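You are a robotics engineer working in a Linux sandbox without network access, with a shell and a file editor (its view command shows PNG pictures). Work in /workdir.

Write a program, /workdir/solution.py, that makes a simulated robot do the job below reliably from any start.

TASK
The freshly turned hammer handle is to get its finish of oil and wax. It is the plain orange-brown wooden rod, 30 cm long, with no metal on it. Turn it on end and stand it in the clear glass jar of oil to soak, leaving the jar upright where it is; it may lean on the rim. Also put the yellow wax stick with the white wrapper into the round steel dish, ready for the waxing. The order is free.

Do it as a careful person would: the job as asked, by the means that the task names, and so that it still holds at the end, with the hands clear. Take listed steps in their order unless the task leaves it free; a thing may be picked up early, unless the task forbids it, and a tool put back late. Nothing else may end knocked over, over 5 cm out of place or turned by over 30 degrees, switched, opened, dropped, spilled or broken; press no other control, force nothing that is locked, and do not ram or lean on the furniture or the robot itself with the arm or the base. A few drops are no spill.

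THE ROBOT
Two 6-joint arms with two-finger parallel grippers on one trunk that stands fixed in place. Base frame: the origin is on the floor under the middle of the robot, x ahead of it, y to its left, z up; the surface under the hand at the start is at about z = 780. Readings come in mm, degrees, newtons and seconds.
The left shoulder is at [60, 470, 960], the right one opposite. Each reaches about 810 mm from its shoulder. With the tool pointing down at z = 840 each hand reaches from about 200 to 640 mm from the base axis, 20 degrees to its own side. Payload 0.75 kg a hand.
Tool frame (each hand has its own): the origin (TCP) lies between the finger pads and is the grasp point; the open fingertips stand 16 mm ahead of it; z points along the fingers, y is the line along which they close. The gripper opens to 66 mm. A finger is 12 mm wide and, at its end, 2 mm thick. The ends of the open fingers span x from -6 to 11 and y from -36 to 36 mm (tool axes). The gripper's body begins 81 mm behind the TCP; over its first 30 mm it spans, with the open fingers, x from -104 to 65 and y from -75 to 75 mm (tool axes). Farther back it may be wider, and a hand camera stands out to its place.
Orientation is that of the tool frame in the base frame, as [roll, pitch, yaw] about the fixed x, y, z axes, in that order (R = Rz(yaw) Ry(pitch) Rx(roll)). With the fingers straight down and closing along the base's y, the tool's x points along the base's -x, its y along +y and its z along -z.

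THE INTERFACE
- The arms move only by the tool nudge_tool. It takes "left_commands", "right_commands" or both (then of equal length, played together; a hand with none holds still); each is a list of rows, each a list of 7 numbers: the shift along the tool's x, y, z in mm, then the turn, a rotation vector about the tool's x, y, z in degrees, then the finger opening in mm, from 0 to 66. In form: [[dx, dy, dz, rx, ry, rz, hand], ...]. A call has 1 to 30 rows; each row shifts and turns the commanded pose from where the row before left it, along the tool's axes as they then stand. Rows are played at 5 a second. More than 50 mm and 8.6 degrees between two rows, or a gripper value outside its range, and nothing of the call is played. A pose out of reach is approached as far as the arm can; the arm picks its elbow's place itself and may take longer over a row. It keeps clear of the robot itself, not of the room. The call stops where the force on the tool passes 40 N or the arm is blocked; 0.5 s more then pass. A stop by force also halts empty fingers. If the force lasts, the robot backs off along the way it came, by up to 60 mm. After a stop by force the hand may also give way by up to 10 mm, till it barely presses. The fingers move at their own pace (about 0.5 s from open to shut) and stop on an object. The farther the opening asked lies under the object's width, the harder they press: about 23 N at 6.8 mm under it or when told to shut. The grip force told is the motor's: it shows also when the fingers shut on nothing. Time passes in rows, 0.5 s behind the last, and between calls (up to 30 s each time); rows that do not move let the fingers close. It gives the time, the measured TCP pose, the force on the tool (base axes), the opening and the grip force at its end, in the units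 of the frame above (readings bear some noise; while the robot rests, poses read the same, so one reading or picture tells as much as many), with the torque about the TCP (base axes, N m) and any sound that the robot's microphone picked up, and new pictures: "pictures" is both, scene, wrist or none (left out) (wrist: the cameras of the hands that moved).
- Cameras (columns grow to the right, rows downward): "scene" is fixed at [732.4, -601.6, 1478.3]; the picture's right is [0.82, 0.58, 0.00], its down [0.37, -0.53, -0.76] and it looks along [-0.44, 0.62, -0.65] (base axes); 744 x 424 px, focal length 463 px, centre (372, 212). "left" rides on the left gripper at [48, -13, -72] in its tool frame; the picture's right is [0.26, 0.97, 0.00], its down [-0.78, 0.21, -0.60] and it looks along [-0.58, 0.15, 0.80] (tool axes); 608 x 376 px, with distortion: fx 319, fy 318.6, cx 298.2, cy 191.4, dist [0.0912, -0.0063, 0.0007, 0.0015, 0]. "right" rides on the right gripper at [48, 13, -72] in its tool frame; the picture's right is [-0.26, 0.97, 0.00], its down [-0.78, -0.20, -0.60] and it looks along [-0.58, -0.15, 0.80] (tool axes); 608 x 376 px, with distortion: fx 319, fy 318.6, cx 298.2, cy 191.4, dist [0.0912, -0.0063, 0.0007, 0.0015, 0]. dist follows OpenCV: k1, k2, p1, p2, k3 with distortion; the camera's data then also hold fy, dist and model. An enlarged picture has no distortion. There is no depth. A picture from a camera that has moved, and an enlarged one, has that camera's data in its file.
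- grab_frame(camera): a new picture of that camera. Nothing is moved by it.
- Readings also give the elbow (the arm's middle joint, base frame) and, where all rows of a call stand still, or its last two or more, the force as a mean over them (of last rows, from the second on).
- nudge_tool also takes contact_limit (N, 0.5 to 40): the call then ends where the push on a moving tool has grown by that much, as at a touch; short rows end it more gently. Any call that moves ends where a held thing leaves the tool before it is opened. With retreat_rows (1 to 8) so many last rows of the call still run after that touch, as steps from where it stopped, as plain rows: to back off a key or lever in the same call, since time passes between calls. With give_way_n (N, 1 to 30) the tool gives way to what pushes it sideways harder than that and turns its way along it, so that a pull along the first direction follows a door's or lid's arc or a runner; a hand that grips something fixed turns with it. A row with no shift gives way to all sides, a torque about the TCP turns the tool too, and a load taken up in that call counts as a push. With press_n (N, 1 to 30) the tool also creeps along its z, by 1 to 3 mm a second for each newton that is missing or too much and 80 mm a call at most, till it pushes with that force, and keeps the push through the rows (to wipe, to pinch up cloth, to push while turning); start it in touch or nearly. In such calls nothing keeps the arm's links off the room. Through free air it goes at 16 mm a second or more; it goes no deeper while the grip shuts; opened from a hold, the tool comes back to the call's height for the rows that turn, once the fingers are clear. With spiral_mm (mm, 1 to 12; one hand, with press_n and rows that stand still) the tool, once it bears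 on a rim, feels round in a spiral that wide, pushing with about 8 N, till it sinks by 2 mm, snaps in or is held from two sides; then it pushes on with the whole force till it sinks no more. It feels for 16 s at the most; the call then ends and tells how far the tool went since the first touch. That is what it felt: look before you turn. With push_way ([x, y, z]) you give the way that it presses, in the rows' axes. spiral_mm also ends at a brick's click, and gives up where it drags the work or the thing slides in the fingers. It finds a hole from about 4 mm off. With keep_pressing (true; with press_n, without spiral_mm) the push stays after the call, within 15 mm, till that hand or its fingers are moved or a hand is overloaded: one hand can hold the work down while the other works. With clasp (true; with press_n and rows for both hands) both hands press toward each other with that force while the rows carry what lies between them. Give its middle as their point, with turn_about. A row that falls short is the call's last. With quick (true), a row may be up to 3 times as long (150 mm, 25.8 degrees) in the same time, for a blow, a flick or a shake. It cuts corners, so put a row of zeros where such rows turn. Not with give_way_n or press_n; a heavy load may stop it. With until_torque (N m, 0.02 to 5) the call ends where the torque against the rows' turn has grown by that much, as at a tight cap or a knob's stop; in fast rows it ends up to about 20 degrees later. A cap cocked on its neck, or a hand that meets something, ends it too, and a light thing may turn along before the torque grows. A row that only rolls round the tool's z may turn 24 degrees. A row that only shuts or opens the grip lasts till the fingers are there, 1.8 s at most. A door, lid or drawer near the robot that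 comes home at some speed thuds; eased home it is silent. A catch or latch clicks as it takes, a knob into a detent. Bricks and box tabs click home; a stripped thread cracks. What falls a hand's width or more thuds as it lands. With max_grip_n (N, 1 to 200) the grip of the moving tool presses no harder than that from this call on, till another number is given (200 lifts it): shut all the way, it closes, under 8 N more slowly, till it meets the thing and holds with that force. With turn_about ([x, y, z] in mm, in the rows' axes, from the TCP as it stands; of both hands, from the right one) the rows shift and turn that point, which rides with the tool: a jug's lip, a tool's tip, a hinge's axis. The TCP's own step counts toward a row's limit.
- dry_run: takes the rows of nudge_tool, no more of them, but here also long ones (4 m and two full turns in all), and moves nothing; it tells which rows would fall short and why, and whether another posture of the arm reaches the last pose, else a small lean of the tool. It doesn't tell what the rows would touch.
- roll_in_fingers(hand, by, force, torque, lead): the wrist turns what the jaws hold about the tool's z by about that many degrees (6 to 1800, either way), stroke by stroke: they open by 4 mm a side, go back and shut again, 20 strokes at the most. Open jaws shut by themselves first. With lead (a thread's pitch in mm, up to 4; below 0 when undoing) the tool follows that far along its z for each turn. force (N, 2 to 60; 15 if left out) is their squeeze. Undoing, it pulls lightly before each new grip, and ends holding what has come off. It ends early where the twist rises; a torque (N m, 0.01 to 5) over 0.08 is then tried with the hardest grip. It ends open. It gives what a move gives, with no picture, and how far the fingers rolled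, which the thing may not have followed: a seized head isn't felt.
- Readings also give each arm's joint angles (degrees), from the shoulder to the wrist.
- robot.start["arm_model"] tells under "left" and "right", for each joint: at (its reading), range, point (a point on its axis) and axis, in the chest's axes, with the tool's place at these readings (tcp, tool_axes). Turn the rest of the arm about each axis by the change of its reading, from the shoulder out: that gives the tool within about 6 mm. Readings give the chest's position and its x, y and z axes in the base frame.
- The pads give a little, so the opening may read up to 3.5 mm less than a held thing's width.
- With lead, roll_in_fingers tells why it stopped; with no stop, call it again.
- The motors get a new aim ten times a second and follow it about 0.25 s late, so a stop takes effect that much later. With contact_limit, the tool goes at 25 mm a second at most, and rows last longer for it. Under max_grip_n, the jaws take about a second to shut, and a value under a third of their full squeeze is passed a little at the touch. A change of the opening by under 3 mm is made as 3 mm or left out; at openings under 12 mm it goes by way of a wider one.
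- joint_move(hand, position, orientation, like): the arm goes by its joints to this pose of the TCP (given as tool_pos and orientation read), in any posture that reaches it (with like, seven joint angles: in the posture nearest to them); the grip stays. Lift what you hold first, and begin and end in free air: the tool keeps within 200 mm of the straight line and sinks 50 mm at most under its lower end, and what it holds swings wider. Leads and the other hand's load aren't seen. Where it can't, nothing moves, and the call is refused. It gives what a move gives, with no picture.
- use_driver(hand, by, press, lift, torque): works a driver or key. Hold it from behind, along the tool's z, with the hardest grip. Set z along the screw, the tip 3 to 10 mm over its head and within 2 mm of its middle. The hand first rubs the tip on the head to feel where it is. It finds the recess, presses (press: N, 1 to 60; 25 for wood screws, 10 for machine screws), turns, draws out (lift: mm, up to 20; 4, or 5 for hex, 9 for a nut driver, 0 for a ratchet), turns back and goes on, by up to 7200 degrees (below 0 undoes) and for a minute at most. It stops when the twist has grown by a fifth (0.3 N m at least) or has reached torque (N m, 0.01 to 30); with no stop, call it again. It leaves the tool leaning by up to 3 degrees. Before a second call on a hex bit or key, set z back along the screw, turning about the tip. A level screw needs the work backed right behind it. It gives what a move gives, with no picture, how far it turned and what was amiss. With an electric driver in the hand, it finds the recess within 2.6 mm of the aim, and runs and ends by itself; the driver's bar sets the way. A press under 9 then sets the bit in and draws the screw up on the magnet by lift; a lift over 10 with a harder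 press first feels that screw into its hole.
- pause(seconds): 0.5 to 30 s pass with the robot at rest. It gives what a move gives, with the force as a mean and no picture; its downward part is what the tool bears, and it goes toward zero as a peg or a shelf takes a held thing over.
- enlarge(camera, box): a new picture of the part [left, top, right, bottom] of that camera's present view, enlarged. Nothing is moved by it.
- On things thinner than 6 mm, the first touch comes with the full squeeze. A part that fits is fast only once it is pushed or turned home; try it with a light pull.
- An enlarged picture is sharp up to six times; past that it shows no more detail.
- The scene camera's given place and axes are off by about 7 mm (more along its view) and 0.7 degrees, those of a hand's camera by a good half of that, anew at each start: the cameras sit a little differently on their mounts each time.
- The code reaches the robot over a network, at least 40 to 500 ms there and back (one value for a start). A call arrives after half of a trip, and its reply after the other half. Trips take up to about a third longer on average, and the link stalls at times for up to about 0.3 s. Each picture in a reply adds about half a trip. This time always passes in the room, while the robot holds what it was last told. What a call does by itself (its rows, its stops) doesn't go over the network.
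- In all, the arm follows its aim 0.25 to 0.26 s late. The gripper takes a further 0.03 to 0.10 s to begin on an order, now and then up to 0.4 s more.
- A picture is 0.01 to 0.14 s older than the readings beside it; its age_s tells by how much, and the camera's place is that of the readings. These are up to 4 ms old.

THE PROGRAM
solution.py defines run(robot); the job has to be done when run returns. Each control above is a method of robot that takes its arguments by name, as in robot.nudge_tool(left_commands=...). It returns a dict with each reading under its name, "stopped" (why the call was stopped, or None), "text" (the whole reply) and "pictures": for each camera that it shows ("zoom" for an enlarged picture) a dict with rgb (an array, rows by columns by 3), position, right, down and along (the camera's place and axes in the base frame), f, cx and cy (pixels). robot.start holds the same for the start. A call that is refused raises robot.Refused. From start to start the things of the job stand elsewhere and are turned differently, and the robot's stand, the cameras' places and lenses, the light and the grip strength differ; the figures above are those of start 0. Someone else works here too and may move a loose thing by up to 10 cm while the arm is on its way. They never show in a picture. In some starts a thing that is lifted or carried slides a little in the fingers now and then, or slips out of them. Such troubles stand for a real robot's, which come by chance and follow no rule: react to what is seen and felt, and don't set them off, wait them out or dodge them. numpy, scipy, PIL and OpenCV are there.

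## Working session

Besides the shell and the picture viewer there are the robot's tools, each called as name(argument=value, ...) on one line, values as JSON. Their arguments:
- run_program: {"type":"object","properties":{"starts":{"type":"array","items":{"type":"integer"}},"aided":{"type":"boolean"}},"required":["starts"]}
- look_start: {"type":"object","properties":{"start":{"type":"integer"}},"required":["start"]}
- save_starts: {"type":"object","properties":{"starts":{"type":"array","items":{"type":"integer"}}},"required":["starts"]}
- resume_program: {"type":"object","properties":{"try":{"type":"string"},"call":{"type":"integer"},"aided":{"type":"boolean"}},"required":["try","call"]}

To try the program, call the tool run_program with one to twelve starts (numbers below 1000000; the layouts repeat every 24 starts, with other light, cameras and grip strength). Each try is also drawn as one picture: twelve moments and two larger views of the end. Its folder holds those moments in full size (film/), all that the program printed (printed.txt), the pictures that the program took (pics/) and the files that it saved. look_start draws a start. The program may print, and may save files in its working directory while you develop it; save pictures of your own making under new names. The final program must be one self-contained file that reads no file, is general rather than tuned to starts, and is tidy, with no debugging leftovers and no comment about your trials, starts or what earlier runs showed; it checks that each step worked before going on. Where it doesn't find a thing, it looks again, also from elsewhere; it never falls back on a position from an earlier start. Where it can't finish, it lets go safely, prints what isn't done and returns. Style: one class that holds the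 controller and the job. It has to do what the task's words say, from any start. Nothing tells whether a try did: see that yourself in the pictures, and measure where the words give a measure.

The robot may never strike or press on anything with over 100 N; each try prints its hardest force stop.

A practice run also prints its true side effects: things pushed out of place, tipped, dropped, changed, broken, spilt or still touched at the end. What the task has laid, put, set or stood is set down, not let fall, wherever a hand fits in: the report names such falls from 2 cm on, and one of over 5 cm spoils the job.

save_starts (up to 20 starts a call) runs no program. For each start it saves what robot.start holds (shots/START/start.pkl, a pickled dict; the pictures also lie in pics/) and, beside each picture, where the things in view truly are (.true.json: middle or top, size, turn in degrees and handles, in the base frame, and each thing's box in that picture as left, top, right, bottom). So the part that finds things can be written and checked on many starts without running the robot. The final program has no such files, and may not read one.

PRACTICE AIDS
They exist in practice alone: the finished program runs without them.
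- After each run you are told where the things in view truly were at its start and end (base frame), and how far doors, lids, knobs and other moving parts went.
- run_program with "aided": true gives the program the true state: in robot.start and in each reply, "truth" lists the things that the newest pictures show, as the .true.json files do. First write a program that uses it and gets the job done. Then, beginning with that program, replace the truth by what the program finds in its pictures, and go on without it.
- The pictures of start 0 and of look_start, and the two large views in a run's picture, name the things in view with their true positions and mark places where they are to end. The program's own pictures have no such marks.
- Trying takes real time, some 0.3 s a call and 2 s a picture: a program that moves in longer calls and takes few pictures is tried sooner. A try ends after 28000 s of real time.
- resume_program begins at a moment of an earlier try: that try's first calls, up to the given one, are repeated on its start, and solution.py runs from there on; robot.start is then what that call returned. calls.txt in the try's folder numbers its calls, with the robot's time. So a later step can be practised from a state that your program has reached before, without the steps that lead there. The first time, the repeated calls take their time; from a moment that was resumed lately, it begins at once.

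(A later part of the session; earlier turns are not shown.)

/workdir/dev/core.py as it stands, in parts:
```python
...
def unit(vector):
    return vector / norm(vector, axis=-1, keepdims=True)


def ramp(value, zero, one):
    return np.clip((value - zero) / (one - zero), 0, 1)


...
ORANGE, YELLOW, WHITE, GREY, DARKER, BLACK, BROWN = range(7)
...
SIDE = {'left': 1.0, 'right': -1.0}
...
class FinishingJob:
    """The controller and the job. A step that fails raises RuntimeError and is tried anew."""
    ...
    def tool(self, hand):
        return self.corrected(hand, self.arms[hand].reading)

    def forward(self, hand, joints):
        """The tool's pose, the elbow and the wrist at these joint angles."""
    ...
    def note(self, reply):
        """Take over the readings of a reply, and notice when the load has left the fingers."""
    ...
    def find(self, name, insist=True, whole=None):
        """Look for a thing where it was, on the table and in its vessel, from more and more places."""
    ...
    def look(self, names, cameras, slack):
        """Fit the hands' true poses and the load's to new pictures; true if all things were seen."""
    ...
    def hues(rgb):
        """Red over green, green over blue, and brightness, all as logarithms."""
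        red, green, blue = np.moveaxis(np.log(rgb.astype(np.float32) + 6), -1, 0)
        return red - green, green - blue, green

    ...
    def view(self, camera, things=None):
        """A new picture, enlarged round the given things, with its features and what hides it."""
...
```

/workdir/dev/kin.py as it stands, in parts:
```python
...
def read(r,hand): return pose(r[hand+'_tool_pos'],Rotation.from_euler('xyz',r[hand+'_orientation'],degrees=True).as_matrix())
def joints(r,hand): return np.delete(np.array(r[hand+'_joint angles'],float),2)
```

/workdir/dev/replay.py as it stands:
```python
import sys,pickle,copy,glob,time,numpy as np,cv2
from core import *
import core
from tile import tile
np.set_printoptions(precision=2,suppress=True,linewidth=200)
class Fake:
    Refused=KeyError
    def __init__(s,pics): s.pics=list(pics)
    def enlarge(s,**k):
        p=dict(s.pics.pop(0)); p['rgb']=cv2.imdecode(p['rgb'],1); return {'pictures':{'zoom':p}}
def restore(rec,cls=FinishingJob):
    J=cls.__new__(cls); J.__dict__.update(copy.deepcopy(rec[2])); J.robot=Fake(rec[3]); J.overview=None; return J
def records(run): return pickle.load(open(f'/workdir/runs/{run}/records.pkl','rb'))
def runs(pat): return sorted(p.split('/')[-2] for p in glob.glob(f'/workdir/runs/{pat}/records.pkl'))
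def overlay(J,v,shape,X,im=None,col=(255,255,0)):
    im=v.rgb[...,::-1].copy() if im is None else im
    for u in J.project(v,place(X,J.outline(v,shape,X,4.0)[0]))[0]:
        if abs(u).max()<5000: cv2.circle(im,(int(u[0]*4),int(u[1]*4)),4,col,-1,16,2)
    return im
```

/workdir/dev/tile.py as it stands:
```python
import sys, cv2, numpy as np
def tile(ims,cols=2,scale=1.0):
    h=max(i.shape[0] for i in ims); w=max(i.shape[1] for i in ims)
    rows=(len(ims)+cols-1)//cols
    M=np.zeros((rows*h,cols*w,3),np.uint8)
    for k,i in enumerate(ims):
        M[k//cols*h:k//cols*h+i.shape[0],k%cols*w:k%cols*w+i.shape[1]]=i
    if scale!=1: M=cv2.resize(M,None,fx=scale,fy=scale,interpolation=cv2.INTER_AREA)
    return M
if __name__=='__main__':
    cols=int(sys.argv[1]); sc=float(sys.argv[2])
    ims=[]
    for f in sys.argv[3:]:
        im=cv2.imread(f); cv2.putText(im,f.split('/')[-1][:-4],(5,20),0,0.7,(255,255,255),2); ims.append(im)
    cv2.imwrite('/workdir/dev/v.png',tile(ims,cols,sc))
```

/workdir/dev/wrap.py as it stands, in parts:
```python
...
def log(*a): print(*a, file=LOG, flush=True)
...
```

```bash
cd /workdir/dev && cat > tr.py <<'EOF'
from replay import *
for run in sys.argv[1:]:
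    last={}
    for k,r in enumerate(records(run)):
        o=''
        for n,t in r[4].items():
            c=np.array(t['centre'])
            if n not in last or norm(c-last[n])>1.5: o+=f' {n} {c.astype(int).tolist()} y{t["yaw"]:.0f} t{t["tilt"]}'; last[n]=c
        if o: print(k,r[0],o)
EOF
python3 tr.py 008_start43; sed -n 14,48p ../runs/008_start43/log.txt | cut -c1-200
```

```text
0 calibrate  handle [393, -120, 796] y0 t90 jar [524, 106, 835] y-173 t0 wax [528, 23, 791] y-13 t0 dish [338, 211, 803] y-70 t0
11 refresh  jar [532, 113, 835] y-172 t0 wax [527, 8, 849] y-13 t18
12 look  wax [334, 203, 908] y0 t34
13 look  wax [329, 212, 887] y0 t33
14 look  wax [330, 212, 817] y-1 t27
22 refresh  handle [394, -119, 852] y-13 t86
23 look  handle [545, 101, 1083] y74 t3
24 look  handle [529, 113, 1060] y75 t1
25 look  handle [531, 111, 934] y74 t0
      bias l [4.8 2.1 6. ] [0.4 2.6 4.3] r [ 4.1 -3.3  2.7] [-0.3  3.8  2.1]
GRASP wax left at -20 tilt 40 lean 12 x-1.0 flip 0 2.6s
   #10 swing r [ 27.  -30.7 111.5  -0.3  95.4  -0.2] -> [ 0.1  1.2 -0.4 -0.1  0.3  0.1] at [ 252.1 -378.5 1097. ] gap 66.0 t 11.0
   #11 fingers l 44 -> 44.1 0.1
   #12 swing l [ 64.2  30.3  82.  -52.9  51.7  81.2] -> [-0.2  0.5 -0.3  0.9  0.3 -0.8] at [421.5  24.7 942.5] gap 44.1 t 14.8
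[8] #16 refresh() -> False: s:j 0.90/1.00 s:d 0.83/0.66 s:w 0.96/1.00 s:w 0.14/1.00 s:h 0.97/1.00 s:h 0.68/1.00
   #17 push l [ -1.8   3.4 -63.5] [ 5.9  2.5 -0. ] got [ -4.3   4.6 -66.6] [ 6.1  2.3 -0.2] F [-4.8 10.6  2.1] gap 44.1 z 875.9
[9] #18 look(['wax'], ['left'], 37.5) -> True: l:w 0.56/1.00
      bias l [-20.2   7.2  15.8] [-0.1  7.6  1.9] r [ 4.1 -3.3  2.7] [-0.3  3.8  2.1]
   #19 push l [ 90.  -12.7 -46. ] [ 0.  -4.6 -3. ] got [ 87.4 -11.9 -47.9] [ 0.1 -4.  -2.9] F [-10.7  14.3   5.5] gap 44.1 z 837.8
   #20 push l [ 2.6 -0.8  0. ] [-0. -0. -0.] got [ 3.1 -0.8 -0.4] [ 0.  -0.1 -0.2] F [-11.3  15.4   4.8] gap 44.1 z 837.4
[10] #21 look(['wax'], ['left'], 16.5) -> True: l:w 0.56/0.96
      bias l [-19.    8.9   3.9] [-0.   6.9  1. ] r [ 4.1 -3.3  2.7] [-0.3  3.8  2.1]
   #22 push l [ 27.4  -1.3 -19.8] [ 0.  0. -0.] got [ 23.2  -5.3 -18. ] [ 0.  -0.1 -0.3] F [-14.3  14.8   7.4] gap 43.8 z 807.5
   #23 push l [ 4.2  4.  -1.8] [ 0.  0. -0.] got [6.1 2.6 0.5] [-0.2 -0.2 -0.3] F [-4.1  0.4  7. ] gap 44.1 z 808.0
   #24 push l [-1.9  1.4 -2.3] [0. 0. 0.] got [ 0.5  0.  -0.7] [-0.2 -0.4 -0. ] F [  3.9 -12.1   6.1] gap 43.8 z 807.3
   #25 push l [-2.4  1.4 -1.6] [0. 0. 0.] got [-0.3  0.2 -0.2] [-0.5 -0.4 -0.1] F [ 10.4 -19.4   4. ] gap 43.8 z 807.1
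   #26 push l [-2.1  1.2 -1.4] [0. 0. 0.] got [-0.6  1.  -0.1] [-0.4 -0.2  0.2] F [ 13.7 -21.6   1.8] gap 44.4 z 807.0
   #27 push l [-1.5  0.2 -1.3] [2.  1.6 0.1] got [-1.9  2.7  0.8] [1.7 1.6 0.3] F [-7.5 10.9  7.6] gap 44.1 z 807.8
   #28 push l [ 0.4 -2.5 -2.1] [ 0.  0. -0.] got [ 0.1 -0.5 -0.1] [0.4 0.2 0.1] F [-12.9  17.3  10.8] gap 43.5 z 807.7
   #29 fingers l 0 -> 24.0 32.6
   #30 push l [ -1.5 -12.8  53.8] [-0. -0. -0.] got [-5.4 -2.2 11.5] [3.  2.3 0.1] F [ 0.2  2.8 -8.9] gap 24.0 z 817.1
   #31 push l [  3.9 -10.6  42.3] [-0. -0. -0.] got [  5.6 -13.9  43.6] [0. 0. 0.] F [-1.   2.7 -8.4] gap 24.0 z 860.7
PUT
[11] #34 refresh() -> True: s:j 0.89/1.00 s:d 0.85/1.00 s:h 0.97/0.78 s:h 0.69/0.75
   #34 fingers r 66.0 -> 66.0 0.1
   #35 swing r [ 83.4   2.1 101.9 -23.9  84.4  49.3] -> [-0.3  0.3  0.5  0.5  0.4 -0.3] at [ 182.6 -152.5 1001.8] gap 66.0 t 42.7
   #36 swing r [ 89.7  33.9  72.  -40.4  54.7  70. ] -> [-0.1  0.3  1.1  0.3  0.3  0.1] at [173.6 102.6 934.3] gap 66.0 t 44.3
   #37 swing l [ 49.8  20.3  90.7 -15.7  41.8   4. ] -> [ 0.2  2.7 -0.2 -0.4  0.2  0.5] at [411.6  94.9 920.8] gap 24.0 t 46.6
   #38 swing l [ 48.4   5.3 111.5 -11.7  53.   55.9] -> [ 0.3  2.1 -0.1 -0.3 -0.  -0.3] at [324.3 207.5 914.8] gap 24.0 t 48.3
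[12] #41 look(['wax', 'dish'], ['scene', 'right', 'left'], 60) -> True: s:w 0.70/0.61 s:d 0.77/0.99 r:w 0.85/0.42 r:d 0.86/1.00 l:w 0.61/0.43 l:d 0.26/0.45
      bias l [-0.7  1.9  3.8] [0.7 3.7 3. ] r [  9.7 -13.4  -1.6] [-0.3  2.6  3.7]
      held [ 5.6 -0.1  5.8] axis [-71.7   4.5  69.6] rel [ -3.7  -8.1 128.6] dir [ 82.2   0.2 -57. ] TRUE [ -4.  -8. 128.] 34 0.0
   #42 push l [ -4.7   8.6 -21.5] [-3.2 -0.7  2. ] got [ -5.6   9.4 -21. ] [-3.2 -0.3  2.5] F [  9.8 -11.4  -2.2] gap 24.0 z 893.7
[13] #45 look(['wax', 'dish'], ['scene', 'right', 'left'], 60) -> True: s:w 0.89/0.36 s:d 0.84/0.89 r:w 0.80/0.50 r:d 0.82/1.00 l:w 0.20/0.52 l:d 0.49/0.33
```

```bash
cd /workdir/dev && python3 tile.py 2 1 ../runs/008_start43/d09_0.jpg ../runs/008_start43/d10_0.jpg ../runs/007_start3/d23_0.jpg ../runs/007_start3/d24_0.jpg; sed -n 80,90p ../runs/008_start43/calls.txt
```

```text
80 101.4 s enlarge
81 103.6 s nudge_tool
82 105.5 s joint_move
83 108.9 s joint_move
84 111.6 s joint_move
85 112.9 s joint_move
86 113.3 s enlarge
87 113.7 s enlarge
88 117.5 s nudge_tool
89 118.7 s nudge_tool
90 120.0 s nudge_tool
```

View /workdir/dev/v.png

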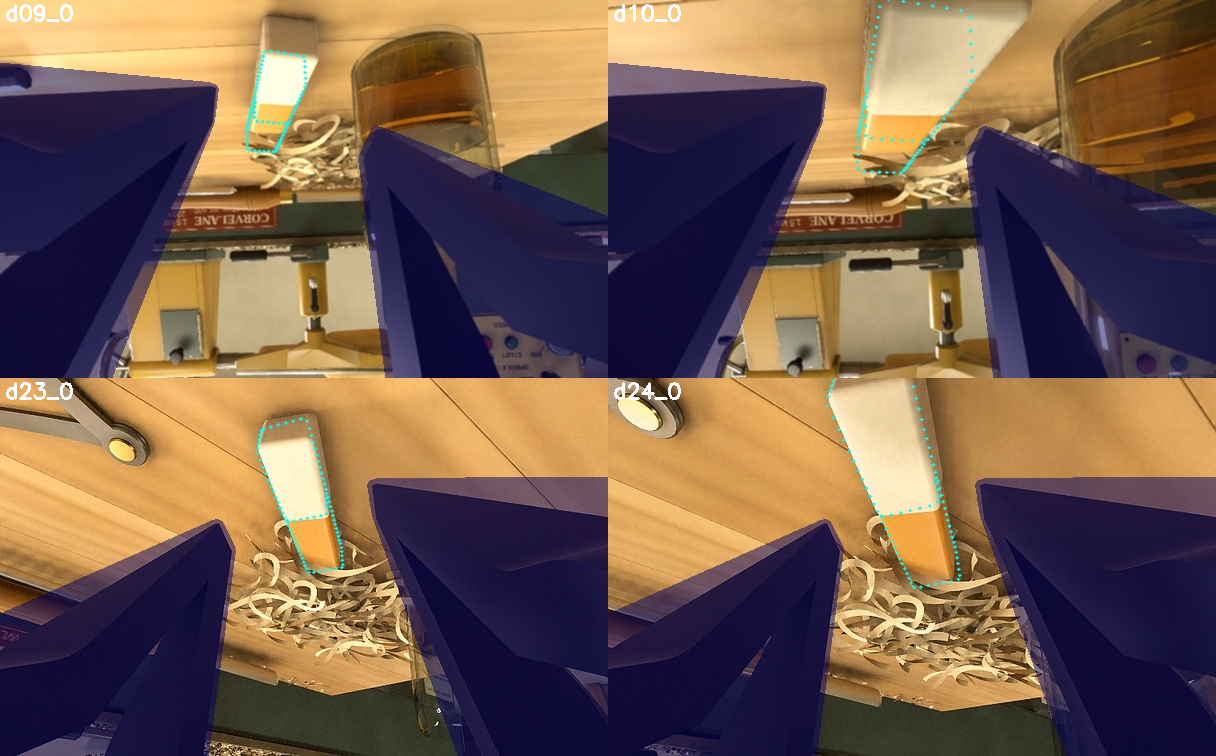

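```bash
cd /workdir/dev && sed -n 1,18p ../runs/008_start47/log.txt | cut -c1-420; sed -n 33,36p ../runs/008_start47/log.txt| cut -c1-220; ls ../runs/008_start47/d0[48]* ../runs/008_start47/d1[03]*; python3 tile.py 3 0.7 ../runs/008_start47/d04_0.jpg ../runs/008_start47/d04_1.jpg ../runs/008_start47/d08_0.jpg ../runs/008_start47/d10_0.jpg ../runs/008_start47/d13_0.jpg ../runs/008_start47/pics/000_scene.png
```

```text
[0] #1 calibrate('left',) -> None: l:f 0.85/0.57
[1] #2 calibrate('right',) -> None: r:f 0.91/0.57
[2] #4 find('jar', True, None) -> None: s:j 0.83/1.00
      at [615.3   0.5 780. ] [100.   -1.4   0. ] False
[3] #5 find('dish', True, None) -> None: s:d 0.52/1.00
      at [315.6 150.7 780. ] [99.9 -3.8  0. ] False
[4] #10 find('wax', False, None) -> None: s:w 0.38/1.00 s:w 0.20/1.00 s:w 0.30/1.00 s:w 0.30/1.00 s:w 0.30/1.00 s:w 0.30/1.00 s:w 0.30/1.00 s:w 0.37/1.00 s:w 0.17/1.00 s:w 0.16/1.00 s:w 0.23/1.00
[5] #11 find('handle', False, None) -> None: s:h 0.92/1.00 s:h 0.58/1.00
      at [ 407.2 -228.9  796.3] [ -1.8 100.    0. ] False
[6] #12 look(['jar', 'dish', 'handle'], ['left'], 54) -> True: l:j 0.88/1.00 l:d 0.81/1.00 l:h 0.85/0.57
      bias l [ 16.2 -29.8   0.5] [0.1 0.  0.2] r [0. 0. 0.] [0. 0. 0.]
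[7] #13 look(['jar', 'dish', 'handle'], ['right'], 54) -> False: r:j 0.67/0.47 r:d 0.04/0.23 r:h 0.97/1.00
      bias l [ 16.2 -29.8   0.5] [0.1 0.  0.2] r [-8.1  6.   0.8] [-0.1 -6.2 -4.3]
   #20 swing l [ 19.3 -32.6 112.2  -0.1 100.4  -5.5] -> [ 0.2  1.2 -0.4 -0.1  0.3  0.5] at [ 251.9  378.4 1097.8] gap 65.9 t 9.6
   #21 swing r [ 23.  -22.8 105.5  -0.1 103.5   2.3] -> [ 0.5  1.6 -0.4 -0.   0.2  0.7] at [ 252.7 -376.9 1095.9] gap 65.9 t 11.0
   #27 fingers l 66.0 -> 65.9 0.1
   #28 swing l [ 40.2  -7.2 109.2   5.5  63.9 -21.4] -> [-0.2 -0.1  0.8 -0.3  0.3  0.1] at [ 340.8  196.9 1005.9] gap 65.9 t 14.7
[8] #30 find('wax', True, None) -> None: s:w 0.38/1.00 s:w 0.20/1.00 s:w 0.30/1.00 s:w 0.30/1.00 s:w 0.30/1.00 s:w 0.36/1.00 s:w 0.31/1.00 s:w 0.31/1.00 s:w 0.18/1.00 s:w 0.16/1.00 s:w 0.23/1.00 s:w 0.30/1.00 s:w 0.30/1.00 s:w 0.30/1.00 s:w 0.30/1.00 s:w 0.30/1.00 s:w 0.28/1.00 s:w 0.30/1.00 s:w 0.30/1.00 s:w 0.20/1.00 s:w 0.13/1.00 s:w 0.23/1.00 l:w 0.60/1.00 l:w 0.13/1.00
[13] #42 find('wax', False, None) -> None: s:w 0.85/1.00 s:w 0.18/1.00
      at [ 530.7 -108.8  791. ] [ 82.  -57.2   0. ] False
[14] #43 find('handle', False, None) -> None: s:h 0.92/1.00 s:h 0.59/1.00
      at [ 407.2 -229.   796.3] [ -1.9 100.    0. ] False
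../runs/008_start47/d04_0.jpg
../runs/008_start47/d04_1.jpg
../runs/008_start47/d04_2.jpg
../runs/008_start47/d04_3.jpg
../runs/008_start47/d04_4.jpg
../runs/008_start47/d08_0.jpg
../runs/008_start47/d08_1.jpg
../runs/008_start47/d08_10.jpg
../runs/008_start47/d08_2.jpg
../runs/008_start47/d08_3.jpg
../runs/008_start47/d08_4.jpg
../runs/008_start47/d08_5.jpg
../runs/008_start47/d08_6.jpg
../runs/008_start47/d08_7.jpg
../runs/008_start47/d08_8.jpg
../runs/008_start47/d08_9.jpg
../runs/008_start47/d10_0.jpg
../runs/008_start47/d13_0.jpg
```

View /workdir/dev/v.png

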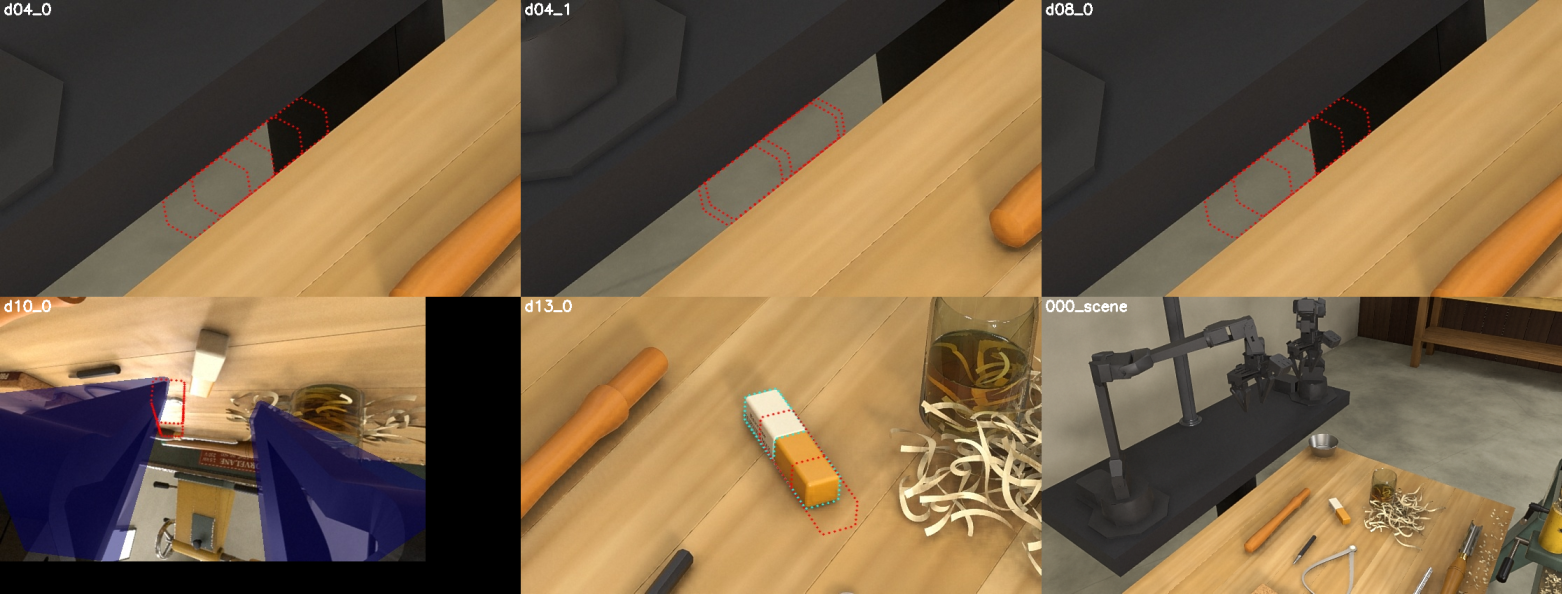

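```bash
cd /workdir/dev && cat > t4.py <<'EOF'
from replay import *
from multiprocessing import Pool
import os
D=[]
for run in runs('00[678]*'):
    R=records(run)
    for k,rec in enumerate(R):
        if rec[0]=='look' and rec[1][0]==['wax'] and rec[1][1][0]!='scene': D.append((run,k,rec))
def mk(lo,hi,l0=-1.1,l1=-.5):
    class V(FinishingJob):
        def add_features(s,view):
            super().add_features(view)
            red,yellow,light=s.hues(view.rgb); red,yellow=red-s.wood[view.camera][0],yellow-s.wood[view.camera][1]
            wood=(abs(red)<.08)&(abs(yellow)<.17)
            red,yellow,light=(h-np.median(h[wood]) for h in (red,yellow,light))
            view.maps[...,WHITE]=ramp(-red-yellow,lo,hi)*ramp(light,l0,l1)
        def refine(s,*a):
            f=super().refine(*a); s.f=f; return f
    return V
VS=[mk(.2,.48),mk(.08,.4),mk(0,.35),mk(-.05,.3,-1.5,-1),mk(0.0,.35,-1.5,-1)]
def one(i):
    run,k,rec=D[i]; o=f'{run[4:]:8s}{k:3d}'; sc=[]
    for V in VS:
        J=restore(rec,V); h=rec[1][1][0]; b=J.arms[h].shift.copy(); cam=(J.tool(h)@J.arms[h].mount)[:3,3]-J.things['wax'][:3,3]
        J.look(*rec[1]); o+=f' | {J.f.score:.2f} {np.round(J.arms[h].shift-b).astype(int)}'.ljust(22); sc.append(J.f.score)
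    return o+f' ang {np.degrees(np.arccos(unit(cam)[2])):.0f}',sc
if __name__=='__main__':
    print(os.cpu_count())
    with Pool(4) as p: R=p.map(one,range(len(D)))
    for o,sc in R:
        if min(sc)<.85: print(o)
    print(np.mean([s for _,s in R],0),np.min([s for _,s in R],0),len(R))
EOF
OMP_NUM_THREADS=1 python3 t4.py
```

```text
2
start0    9 | 0.69 [-4  9 -9]     | 0.72 [ -3  11 -12]  | 0.77 [ -2  12 -14]  | 0.77 [ -2  13 -15]  | 0.77 [ -2  12 -14]  ang 61
start0   10 | 0.85 [ 1  2 -1]     | 0.87 [ 1  2 -2]     | 0.89 [ 1  2 -2]     | 0.90 [ 1  3 -2]     | 0.89 [ 1  2 -2]     ang 64
start2    9 | 0.75 [-1 16  1]     | 0.81 [-1 16  0]     | 0.83 [-1 16 -1]     | 0.84 [-1 16 -1]     | 0.83 [-1 16 -1]     ang 47
start2   10 | 0.82 [-3  1  0]     | 0.82 [-3  1  0]     | 0.82 [-3  1  0]     | 0.82 [-3  1  0]     | 0.82 [-3  1  0]     ang 45
start3   23 | 0.71 [-5 -4 -5]     | 0.83 [-4 -4 -5]     | 0.85 [-4 -4 -6]     | 0.85 [-4 -4 -6]     | 0.85 [-4 -4 -6]     ang 45
start3   24 | 0.79 [-1 -1  8]     | 0.81 [0 0 1]        | 0.83 [1 0 1]        | 0.84 [1 0 0]        | 0.83 [1 0 1]        ang 46
start42  17 | 0.84 [ 3  4 -6]     | 0.85 [ 3  4 -6]     | 0.85 [ 3  3 -7]     | 0.89 [ 3  3 -6]     | 0.86 [ 3  3 -6]     ang 21
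start43   9 | 0.56 [-25   5  10]  | 0.53 [-16   8  -4]  | 0.53 [-15   8  -6]  | 0.53 [-14   8  -6]  | 0.53 [-15   8  -6]  ang 61
start43  10 | 0.56 [  1   2 -12]  | 0.63 [ 10   2 -16]  | 0.64 [  9   2 -17]  | 0.50 [-2 -8 -3]     | 0.64 [  9   2 -17]  ang 61
start44   9 | 0.83 [  6 -25   1]  | 0.93 [  5 -21  -2]  | 0.93 [  6 -21  -3]  | 0.93 [  6 -21  -3]  | 0.93 [  5 -21  -3]  ang 47
start47  10 | 0.36 [0 0 0]        | 0.36 [0 0 0]        | 0.28 [0 0 0]        | 0.27 [0 0 0]        | 0.28 [0 0 0]        ang 61
start47  17 | 0.83 [-1  0  1]     | 0.95 [-2  1  1]     | 0.97 [-2  1  0]     | 0.98 [-2  1  0]     | 0.97 [-2  1  0]     ang 24
start54   9 | 0.71 [-1 -1 -9]     | 0.82 [  0  -1 -11]  | 0.87 [  1   0 -12]  | 0.90 [  1   0 -12]  | 0.87 [  1   0 -12]  ang 54
start54  10 | 0.84 [-1  1  0]     | 0.92 [ 0  1 -1]     | 0.94 [ 0  1 -2]     | 0.94 [ 0  1 -2]     | 0.94 [ 0  1 -2]     ang 54
start57   9 | 0.81 [ 1 -2 -1]     | 0.83 [ 2 -2 -1]     | 0.83 [ 2 -2 -1]     | 0.86 [ 3  0 -1]     | 0.83 [ 2 -2 -1]     ang 53
[0.87 0.89 0.9  0.9  0.9 ] [0.36 0.36 0.28 0.27 0.28] 55
```

```bash
cd /workdir/dev && cat > t5.py <<'EOF'
from replay import *
E={}
data=[]
for run in runs('00[678]*'):
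    R=records(run); B={'left':[],'right':[]}
    for k,rec in enumerate(R[:-1]):
        if rec[0]=='look' and k>7:
            for h in SIDE:
                a,b=rec[2]['arms'][h],R[k+1][2]['arms'][h]
                if norm(a.shift-b.shift)>1e-6 and (not B[h] or norm(B[h][-1][3]-a.joints)>25): B[h].append((a.reading,b.shift,b.twist,a.joints))
    for h in SIDE:
        data.append((run,h,B[h]))
        for (r0,s0,t0,_),(r1,s1,t1,_) in zip(B[h],B[h][1:]):
            R0,R1=r0[:3,:3],r1[:3,:3]
            for name,pred in (('tool',R1@t0),('base',R0@t0@R0.T@R1),('none',R1)):
                E.setdefault('rot '+name,[]).append(np.degrees(Rotation.from_matrix(pred.T@R1@t1).magnitude()))
                for L in (0,100,200):
                    w0=s0-L*((R0@t0)[:,2]-R0[:,2])*(name!='none')
                    E.setdefault(f'pos {name} {L}',[]).append(norm(w0+L*(pred[:,2]-R1[:,2])-s1))
for k,v in E.items(): print(k,len(v),np.percentile(v,[50,90,100]))
pickle.dump(data,open('bias.pkl','wb'))
EOF
python3 t5.py
```

```text
rot tool 71 [2.5  4.75 7.92]
pos tool 0 71 [ 8.72 15.02 25.72]
pos tool 100 71 [10.58 18.94 29.26]
pos tool 200 71 [10.89 27.39 36.71]
rot base 71 [2.6  5.55 8.74]
pos base 0 71 [ 8.72 15.02 25.72]
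pos base 100 71 [ 8.54 15.06 29.63]
pos base 200 71 [ 8.8  16.28 36.06]
rot none 71 [3.98 6.25 7.88]
pos none 0 71 [ 8.72 15.02 25.72]
pos none 100 71 [ 8.72 15.02 25.72]
pos none 200 71 [ 8.72 15.02 25.72]
```

```bash
cd /workdir/dev && cat core.py > ../solution.py && cat >> ../solution.py <<'EOF'

np.set_printoptions(precision=1, suppress=True, linewidth=200)
def run(robot):
    st = dict(robot.start)
    st['pictures'] = {c: robot.grab_frame(camera=c)['pictures'][c] for c in ('scene','left','right')}
    st.setdefault('chest position', [0, 0, 960.0]); st['chest position'] = np.array(st['chest position'])
    robot.start = st
    J = FinishingJob(robot); h = 'right'; arm = J.arms[h]; arm.opening = 0
    G = np.array([47.2, 46.5, 54.2, -31.2, -27.4, 26.5]); S = arm.joints.copy(); print('S', S)
    def jm(q, like):
        r = J.forward(h, q)[0]; a = Rotation.from_matrix(r[:3, :3]).as_euler('xyz', degrees=True)
        try:
            rep = robot.joint_move(hand=h, position=r[:3, 3].tolist(), orientation=a.tolist(), **({'like': np.insert(like, 2, 0).tolist()} if like is not None else {}))
        except robot.Refused as e:
            print('refused', q, like is not None, e); return False
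        J.note(rep); arm.aim = r[:3, :3]; print('ok', q, '->', arm.joints, rep['clock']); return True
    for f in (1, .95, .9, .85, .8, .7):
        q = S + f * (G - S)
        if jm(q, q): break
    jm(S, S)
    if jm(G, None): jm(S, S)
    # the same joint path by rows
    P = J.forward(h, arm.joints + np.linspace(0, 1, 21)[:, None] * (G - arm.joints))[0]
    rows = [np.r_[(inv(a) @ b)[:3, 3], np.degrees(Rotation.from_matrix((inv(a) @ b)[:3, :3]).as_rotvec()), 0] for a, b in zip(P, P[1:])]
    print(robot.dry_run(right_commands=np.round(rows, 3).tolist())['text'][:400])
    t = robot.nudge_tool(right_commands=np.round(rows, 3).tolist()); J.note(t); print('rows ->', arm.joints, G, t['stopped'], t['clock'], arm.gap)
    jm(S, S); jm(G, G)
EOF
```

```text
(no output)
```

resume_program(try="runs/008_start43", call=83)

```text
start 43: the program ran to its end; ended at 122 s after 13 calls; force stops 0; side effects: hammer handle is still touched; picture: runs/009_start43/film.png
truly, at the start (base frame, mm): hammer handle middle [393.0, -120.0, 796.0], turned 0.0 degrees; jar of finishing oil middle [524.0, 106.0, 835.0], turned -173.0 degrees; wax stick middle [528.0, 23.0, 791.0], turned -13.0 degrees; steel oil dish middle [338.0, 211.0, 803.0], turned -70.0 degrees; centre punch middle [517.0, -178.0, 786.0], turned -86.0 degrees
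truly, at the end (base frame, mm): hammer handle middle [546.0, 101.0, 1086.0], turned 73.0 degrees; jar of finishing oil middle [532.0, 113.0, 835.0], turned -172.0 degrees; wax stick middle [330.0, 212.0, 817.0], turned -1.0 degrees; steel oil dish middle [338.0, 211.0, 803.0], turned -70.0 degrees; caliper leg middle [596.0, -161.0, 784.0], turned to 0.0 degrees (shut 0.0, open 45.0); centre punch middle [517.0, -178.0, 786.0], turned -86.0 degrees; outside calipers middle [645.0, -186.0, 781.0], turned -90.0 degrees
truly, parts that move: caliper leg turns from 0 (shut) to 45 (open) degrees: 0 at the start, 0 to 0 on the way, 0 at the end; banjo lock lever turns from 0 (shut) to 50 (open) degrees: -0 at the start, -0 to -0 on the way, -0 at the end
S [ 51.8  35.7  62.7 -11.6  15.7  57.1]
refused [ 47.2  46.5  54.2 -31.2 -27.4  26.5] True it found no way there; nothing moved
refused [ 47.4  46.   54.6 -30.2 -25.2  28. ] True it found no way there; nothing moved
refused [ 47.7  45.4  55.1 -29.2 -23.1  29.6] True it found no way there; nothing moved
ok [ 47.9  44.9  55.5 -28.3 -20.9  31.1] -> [ 48.   45.6  56.4 -28.4 -20.4  31.3] 112.9
ok [ 51.8  35.7  62.7 -11.6  15.7  57.1] -> [ 51.6  39.   62.6 -11.1  15.6  56.4] 114.7
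refused [ 47.2  46.5  54.2 -31.2 -27.4  26.5] False it found no way there; nothing moved
every row is in reach
rows -> [ 47.5  43.7  55.7 -30.4 -26.7  26.3] [ 47.2  46.5  54.2 -31.2 -27.4  26.5] None 120.1 23.4
refused [ 51.8  35.7  62.7 -11.6  15.7  57.1] True it found no way there; nothing moved
ok [ 47.2  46.5  54.2 -31.2 -27.4  26.5] -> [ 47.4  47.3  55.1 -31.  -27.1  26.3] 121.5
```

```bash
cd /workdir && python3 - <<'EOF'
L=open('runs/008_start58/log.txt').read().split('\n')
for l in L[14:]:
    if 'find(' in l or l.startswith('      at') or ('push' in l and 'SET' not in l) : continue
    print(l[:190])
EOF
cd dev; python3 tr.py 008_start58
```

```text
GRASP wax right at -20 tilt 30 lean 0 x1.0 flip 0 4.1s
   #10 swing l [ 25.  -25.3 106.4   2.2  96.4  -4.2] -> [ 0.1  1.4 -0.3 -0.2  0.2  0.4] at [ 252.8  378.6 1096.1] gap 66.1 t 9.5
   #11 fingers r 44 -> 44.1 0.1
   #12 swing r [ 30.5  34.7  67.4  23.2  46.9 131.4] -> [ 0.1  0.4 -0.1 -0.2  0.4 -0.4] at [ 547.3 -105.2  944.5] gap 44.1 t 13.1
[8] #16 refresh() -> False: s:j 0.86/1.00 s:d 0.64/1.00 s:w 0.86/1.00 s:w 0.13/1.00 s:h 0.96/0.62 s:h 0.58/0.67
[9] #18 look(['wax'], ['right'], 37.5) -> True: r:w 0.96/0.74
      bias l [-16.4  14.5  -3.6] [-2.1  2.5 -4.4] r [-11.1   9.3  -4.9] [ 2.9 -1.7 -0.6]
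[10] #21 look(['wax'], ['right'], 16.5) -> True: r:w 0.95/0.68
      bias l [-16.4  14.5  -3.6] [-2.1  2.5 -4.4] r [-13.1  10.7  -4.7] [ 2.6 -2.2 -0.9]
   #25 fingers r 0 -> 24.1 24.4
PUT
[11] #30 refresh() -> False: s:j 0.87/1.00 s:d 0.58/1.00
LAY (45.0,)
   #31 swing r [ 48.8  45.6  58.1  24.3  49.4 128.4] -> [-0.1  1.9  0.4 -0.5  0.2  0.4] at [420.5  59.  862.6] gap 24.1 t 38.5
SET DOWN
   #39 fingers r 44 -> 44.1 0.0
   #42 swing r [ 19.2 -24.5 105.6   2.4 101.4  -4.5] -> [ 0.1  1.3 -0.1  0.2 -0.4  0.4] at [ 253.7 -377.5 1095.7] gap 44.1 t 56.3
GRASP wax left at 0 tilt 0 lean 0 x1.0 flip 0 1.2s
   #48 fingers l 44 -> 44.1 0.0
   #49 swing l [ 45.4  34.   62.3   3.4  76.6 -51.8] -> [-0.2  0.4  0.7 -0.1  0.5  0.1] at [412.9  96.7 933.5] gap 44.1 t 63.6
[16] #53 refresh() -> False: s:j 0.86/1.00 s:d 0.68/0.79 s:h 0.91/1.00 s:h 0.56/1.00 s:w 0.86/1.00 s:w 0.18/1.00
[17] #55 look(['wax'], ['left'], 37.5) -> True: l:w 0.96/0.92
      bias l [-24.9  16.   -8. ] [-1.5  1.1 -2.5] r [-13.1  10.7  -4.7] [ 2.6 -2.2 -0.9]
[18] #57 look(['wax'], ['left'], 16.5) -> True: l:w 0.96/0.75
      bias l [-22.4  15.4  -8. ] [-0.6  0.5 -2.6] r [-13.1  10.7  -4.7] [ 2.6 -2.2 -0.9]
   #62 fingers l 0 -> 24.5 23.8
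PUT
[19] #67 refresh() -> False: s:j 0.87/1.00 s:h 0.90/1.00 s:h 0.57/1.00
   #68 fingers r 66.0 -> 66.1 0.1
   #69 swing r [ 76.    7.  104.6 -11.4  34.7  23.5] -> [-0.3  0.3  0.4  0.4  0.7 -0.5] at [187.2   2.6 964.8] gap 66.1 t 84.6
   #70 swing l [ 51.5  33.5  70.4 -11.3  90.4 -39.8] -> [-0.1  2.7 -0.1  0.4 -0.6 -0.3] at [353.  151.4 884.9] gap 24.1 t 86.3
   #71 swing l [ 52.3  28.7  81.5 -19.1  94.8 -37. ] -> [-0.1  2.7 -0.4  0.6 -0.4 -0.1] at [331.7 209.9 893.3] gap 24.1 t 87.4
[20] #74 look(['wax', 'dish'], ['scene', 'right', 'left'], 60) -> True: s:w 0.80/0.58 s:d 0.76/0.87 r:w 0.37/0.55 r:d 0.49/1.00 l:w 0.81/0.46 l:d 0.17/0.50
      bias l [-17.7  16.5   6.6] [-0.9  2.4 -2.4] r [-24.2   7.2  -5.7] [ 1.2 -0.9 -2.9]
      held [-2.   1.4 12.9] axis [100.    0.5  -1.3] rel [ 48.   61.8 115.7] dir [ 0.6 81.4 58.1] TRUE [ 42.  67. 108.] 35 89.0
SETBACK RuntimeError('the way into the dish has changed')
PUT
[21] #77 refresh() -> False: s:j 0.87/1.00 s:d 0.68/0.94 s:h 0.90/1.00 s:h 0.56/1.00
   #77 fingers r 66.0 -> 66.1 0.0
   #78 swing r [ 85.5  25.5  73.1 -20.8  64.4  58.4] -> [-0.3  0.1  1.1  0.5 -0.6 -0.7] at [142.6  67.3 967.4] gap 66.1 t 92.7
   #79 swing l [49.  29.5 78.7 -1.3 93.7 -2. ] -> [ 0.2  1.5  0.6 -0.4  0.2 -0.6] at [311.7 184.1 906.5] gap 24.1 t 94.4
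   #80 swing l [46.3 31.7 77.5 15.3 95.3 26.8] -> [ 0.   0.4  0.6 -0.3 -0.2 -0.4] at [286.9 155.3 911.2] gap 24.1 t 95.7
[22] #83 look(['wax', 'dish'], ['scene', 'right', 'left'], 60) -> True: s:w 0.22/0.66 s:d 0.68/0.85 r:w 0.90/0.83 r:d 0.89/1.00 l:w 1.00/0.47 l:d 0.65/0.50
      bias l [-26.3  14.2  -1.1] [-0.3  1.1 -3.8] r [-22.9  10.4  -1.7] [ 1.7 -0.9 -1.7]
      held [-2.1  1.5 12.9] axis [100.    0.2  -0.6] rel [-15.9   3.2 110.8] dir [-83.3  21.1  51.1] TRUE [-15.   3. 110.] 32 164.0
[23] #87 look(['wax', 'dish'], ['scene', 'right', 'left'], 60) -> True: s:w 0.28/0.55 s:d 0.67/0.78 r:w 0.94/0.68 r:d 0.88/1.00 l:w 1.00/0.48 l:d 0.56/0.53
      bias l [-26.1  14.9  -0.2] [-0.   0.6 -3.5] r [-22.1  10.1  -0.7] [ 2.  -0.5 -2.4]
      held [-2.1  1.5 13. ] axis [100.    0.3  -0.9] rel [ -7.9   2.8 112.9] dir [-80.7  20.9  55.2] TRUE [ -6.   2. 112.] 35 164.0
[24] #91 look(['wax', 'dish'], ['scene', 'right', 'left'], 24) -> True: s:w 0.20/0.56 s:d 0.73/0.53 r:w 0.96/0.66 r:d 0.79/0.87 l:w 1.00/0.48 l:d 0.75/0.58
      bias l [-25.9  13.7  -1.5] [-0.3  0.9 -3.6] r [-20.6   9.6  -0.3] [ 1.8 -0.1 -2.8]
      held [-2.   1.5 12.6] axis [100.    0.4  -0.8] rel [-5.3  0.2 70.4] dir [-80.7  21.1  55.2] TRUE [-5.  0. 70.] 35 163.0
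SET DOWN
   #96 fingers l 44 -> 44.1 0.1
   #98 swing l [ 25.3 -22.8 104.8   0.3  97.   -3.3] -> [ 0.1  1.6 -0.3  0.3  0.3 -0.1] at [ 252.4  377.3 1095.2] gap 44.1 t 117.2
   #99 swing r [ 19.3 -24.7 106.6   1.9  98.4  -2.7] -> [ 0.3  1.4 -0.3 -0.4 -0.3  0.4] at [ 254.2 -378.6 1095.5] gap 66.1 t 119.3
GRASP handle right at -15 tilt 0 lean 0 x-1.0 flip 0 0.7s
   #105 fingers r 58 -> 58.1 0.1
   #106 swing r [ 38.4  15.9  94.5   1.1  64.2 -51.3] -> [-0.1  0.1  0.9 -0.   0.1  0.4] at [ 378.5 -188.6  923. ] gap 58.1 t 125.3
[29] #109 refresh() -> False: s:j 0.87/1.00 s:d 0.63/1.00 s:h 0.90/1.00 s:h 0.55/1.00
[30] #111 look(['handle'], ['right'], 37.5) -> True: r:h 0.97/0.71
      bias l [-25.9  13.7  -1.5] [-0.3  0.9 -3.6] r [-17.7   1.2  -3.5] [ 2.3  0.7 -1.5]
[31] #114 look(['handle'], ['right'], 16.5) -> True: r:h 0.98/0.65
      bias l [-25.9  13.7  -1.5] [-0.3  0.9 -3.6] r [-17.1   0.3  -2. ] [ 2.1  0.7 -1.6]
   #117 fingers r 0 -> 24.1 23.7
PUT
[32] #121 refresh() -> False: s:j 0.91/1.00 s:d 0.62/1.00
LAY (45.0,)
SETBACK RuntimeError('the right hand cannot bring the handle any further')
PUT
[33] #123 refresh() -> False: s:j 0.88/1.00 s:d 0.63/1.00
LAY (45.0,)
SETBACK RuntimeError('the right hand cannot bring the handle any further')
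PUT
[34] #125 refresh() -> False: s:j 0.86/1.00 s:d 0.63/1.00
LAY (45.0,)
SETBACK RuntimeError('the right hand cannot bring the handle any further')
PUT
[35] #127 refresh() -> False: s:j 0.88/1.00 s:d 0.61/1.00
LAY (45.0,)
SETBACK RuntimeError('the right hand cannot bring the handle any further')
LAY ()
   #128 swing r [ 44.   57.3  29.9   2.4  90.5 -44.4] -> [-0.1  0.7  0.7 -0.2  0.1 -0.4] at [461.9 -56.1 874.3] gap 24.1 t 150.9
SET DOWN
   #135 fingers r 58 -> 58.1 0.0
SETBACK RuntimeError('the right hand stays 22 mm short of its goal')
   #143 swing r [ 21.5 -25.2 106.6   2.2  97.9  -1.6] -> [ 0.1  1.5 -0.3  0.  -0.  -0.3] at [ 253.8 -378.  1095.9] gap 58.1 t 174.8
GRASP handle left at 15 tilt -30 lean -12 x1.0 flip 0 0.6s
   #149 fingers l 58 -> 58.1 0.1
   #150 swing l [ 40.6  30.6  74.   25.9  43.1 -74.2] -> [ 0.   0.4  0.5 -0.8  0.8  0.6] at [451.4  48.8 945.3] gap 58.1 t 180.8
[40] #153 refresh() -> False: s:j 0.87/1.00 s:h 0.92/1.00 s:h 0.53/1.00
[41] #155 look(['handle'], ['left'], 37.5) -> True: l:h 0.90/0.72
      bias l [-22.4   5.3  -7.4] [ 0.1  1.3 -1.9] r [-17.1   0.3  -2. ] [ 2.1  0.7 -1.6]
[42] #158 look(['handle'], ['left'], 16.5) -> True: l:h 0.85/0.81
      bias l [-20.2   3.5  -8. ] [-0.1  1.6 -2. ] r [-17.1   0.3  -2. ] [ 2.1  0.7 -1.6]
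   #161 fingers l 0 -> 22.8 23.9
PUT
[43] #165 refresh() -> False: s:j 0.91/1.00
   #166 fingers r 66.0 -> 66.1 0.0
   #167 swing r [ 44.9   4.3  90.4  22.8  53.7 -34.6] -> [-0.3  0.2  0.8 -0.3  0.7  0.2] at [ 342.6  -86.8 1061.8] gap 66.1 t 199.6
   #168 swing l [ 42.9  26.3  57.1 -18.2  59.6 -76.7] -> [ 0.1  3.2 -0.3  0.4  0.5 -0. ] at [ 521.1   97.  1044.5] gap 22.8 t 201.6
   #169 swing l [ 53.6  17.1  76.9 -59.7  81.3 -89.7] -> [-0.1  2.6 -0.1  0.9 -0.5  0.4] at [ 458.3  191.9 1075. ] gap 22.8 t 203.3
[44] #171 look(['handle', 'jar'], ['scene', 'right'], 60) -> True: s:h 0.99/1.00 s:j 0.96/1.00 r:h 0.90/0.58 r:j 0.94/1.00
      bias l [-20.2   3.5  -8. ] [-0.1  1.6 -2. ] r [-28.   -0.8  -7.1] [ 0.5 -0.1 -1.8]
      held [ 11.  -19.1  34.2] axis [ 73.5   0.9 -67.8] rel [ 10.4  27.6 286.6] dir [-18.8 -10.7  97.6] TRUE [ 10.  26. 284.] 167 47.0
[45] #175 look(['handle', 'jar'], ['scene', 'right'], 60) -> True: s:h 0.97/0.98 s:j 0.94/1.00 r:h 0.90/0.50 r:j 0.93/1.00
      bias l [-20.2   3.5  -8. ] [-0.1  1.6 -2. ] r [-29.   -1.7  -9.2] [ 0.8 -0.4 -2.5]
      held [  7.  -20.2  31.7] axis [ 73.9  -0.8 -67.3] rel [ -7.5   0.  285.9] dir [-2.6  2.7 99.9] TRUE [ -5.  -3. 287.] 179 47.0
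[46] #178 look(['handle', 'jar'], ['scene', 'right'], 60) -> True: s:h 0.98/0.98 s:j 0.94/1.00 r:h 0.91/0.51 r:j 0.91/1.00
      bias l [-20.2   3.5  -8. ] [-0.1  1.6 -2. ] r [-29.7  -2.5 -11.1] [ 1.1 -0.7 -2.8]
      held [  6.8 -20.8  31.8] axis [ 74.1  -1.1 -67.2] rel [ -0.1   0.9 281.3] dir [  0.4   0.  100. ] TRUE [  3.  -3. 282.] 179 46.0
[47] #181 look(['handle', 'jar'], ['scene', 'right'], 24) -> True: s:h 0.99/0.98 s:j 0.93/1.00 r:h 0.95/0.52 r:j 0.89/1.00
      bias l [-20.2   3.5  -8. ] [-0.1  1.6 -2. ] r [-31.   -5.5 -14.3] [ 1.3 -1.3 -3.5]
      held [  6.2 -22.3  32. ] axis [ 73.6  -2.7 -67.7] rel [ -1.    1.1 245.4] dir [ -0.7   1.7 100. ] TRUE [  4.  -4. 248.] 179 46.0
SET DOWN
   #190 fingers l 58 -> 57.7 0.0
   #193 swing l [ 47.5   5.9  83.2 -16.6  95.1 -54.1] -> [ 0.4  2.2 -0.1 -0.5 -0.5 -0.2] at [ 338.8  230.  1044.3] gap 57.7 t 237.7
   #194 swing l [ 23.9 -24.8 105.1   0.1  98.1  -3.1] -> [ 0.3  1.6 -0.4 -0.2 -0.1 -0.6] at [ 254.3  377.8 1095.8] gap 57.7 t 239.2
   #195 swing r [ 22.4 -20.7 100.7   1.3 101.3   1. ] -> [ 0.1  1.4 -0.2  0.1 -0.2 -0.1] at [ 253.8 -377.1 1095. ] gap 66.1 t 241.0
END 241.0 calls 200 real 281 cpu 47

0 calibrate  handle [393, -170, 796] y0 t90 jar [492, 182, 835] y-155 t0 wax [578, -69, 791] y66 t0 dish [354, 194, 803] y-128 t0
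11 refresh  wax [431, 73, 791] y88 t0
18 look  dish [314, 142, 803] y-123 t0
19 refresh  wax [434, 72, 847] y87 t2
20 look  wax [356, 209, 888] y89 t35
22 look  wax [299, 145, 890] y164 t32
23 look  wax [308, 144, 892] y164 t35
24 look  wax [308, 142, 816] y164 t27
32 refresh  handle [396, -170, 852] y-4 t89
34 refresh  handle [396, -169, 854] y-3 t89
35 refresh  handle [482, -41, 797] y-5 t90
43 refresh  handle [472, -35, 840] y123 t97
44 look  handle [502, 208, 1064] y47 t167
45 look  handle [487, 179, 1067] y47 t179
46 look  handle [495, 179, 1062] y46 t179
47 look  handle [519, 166, 928] y51 t160
```

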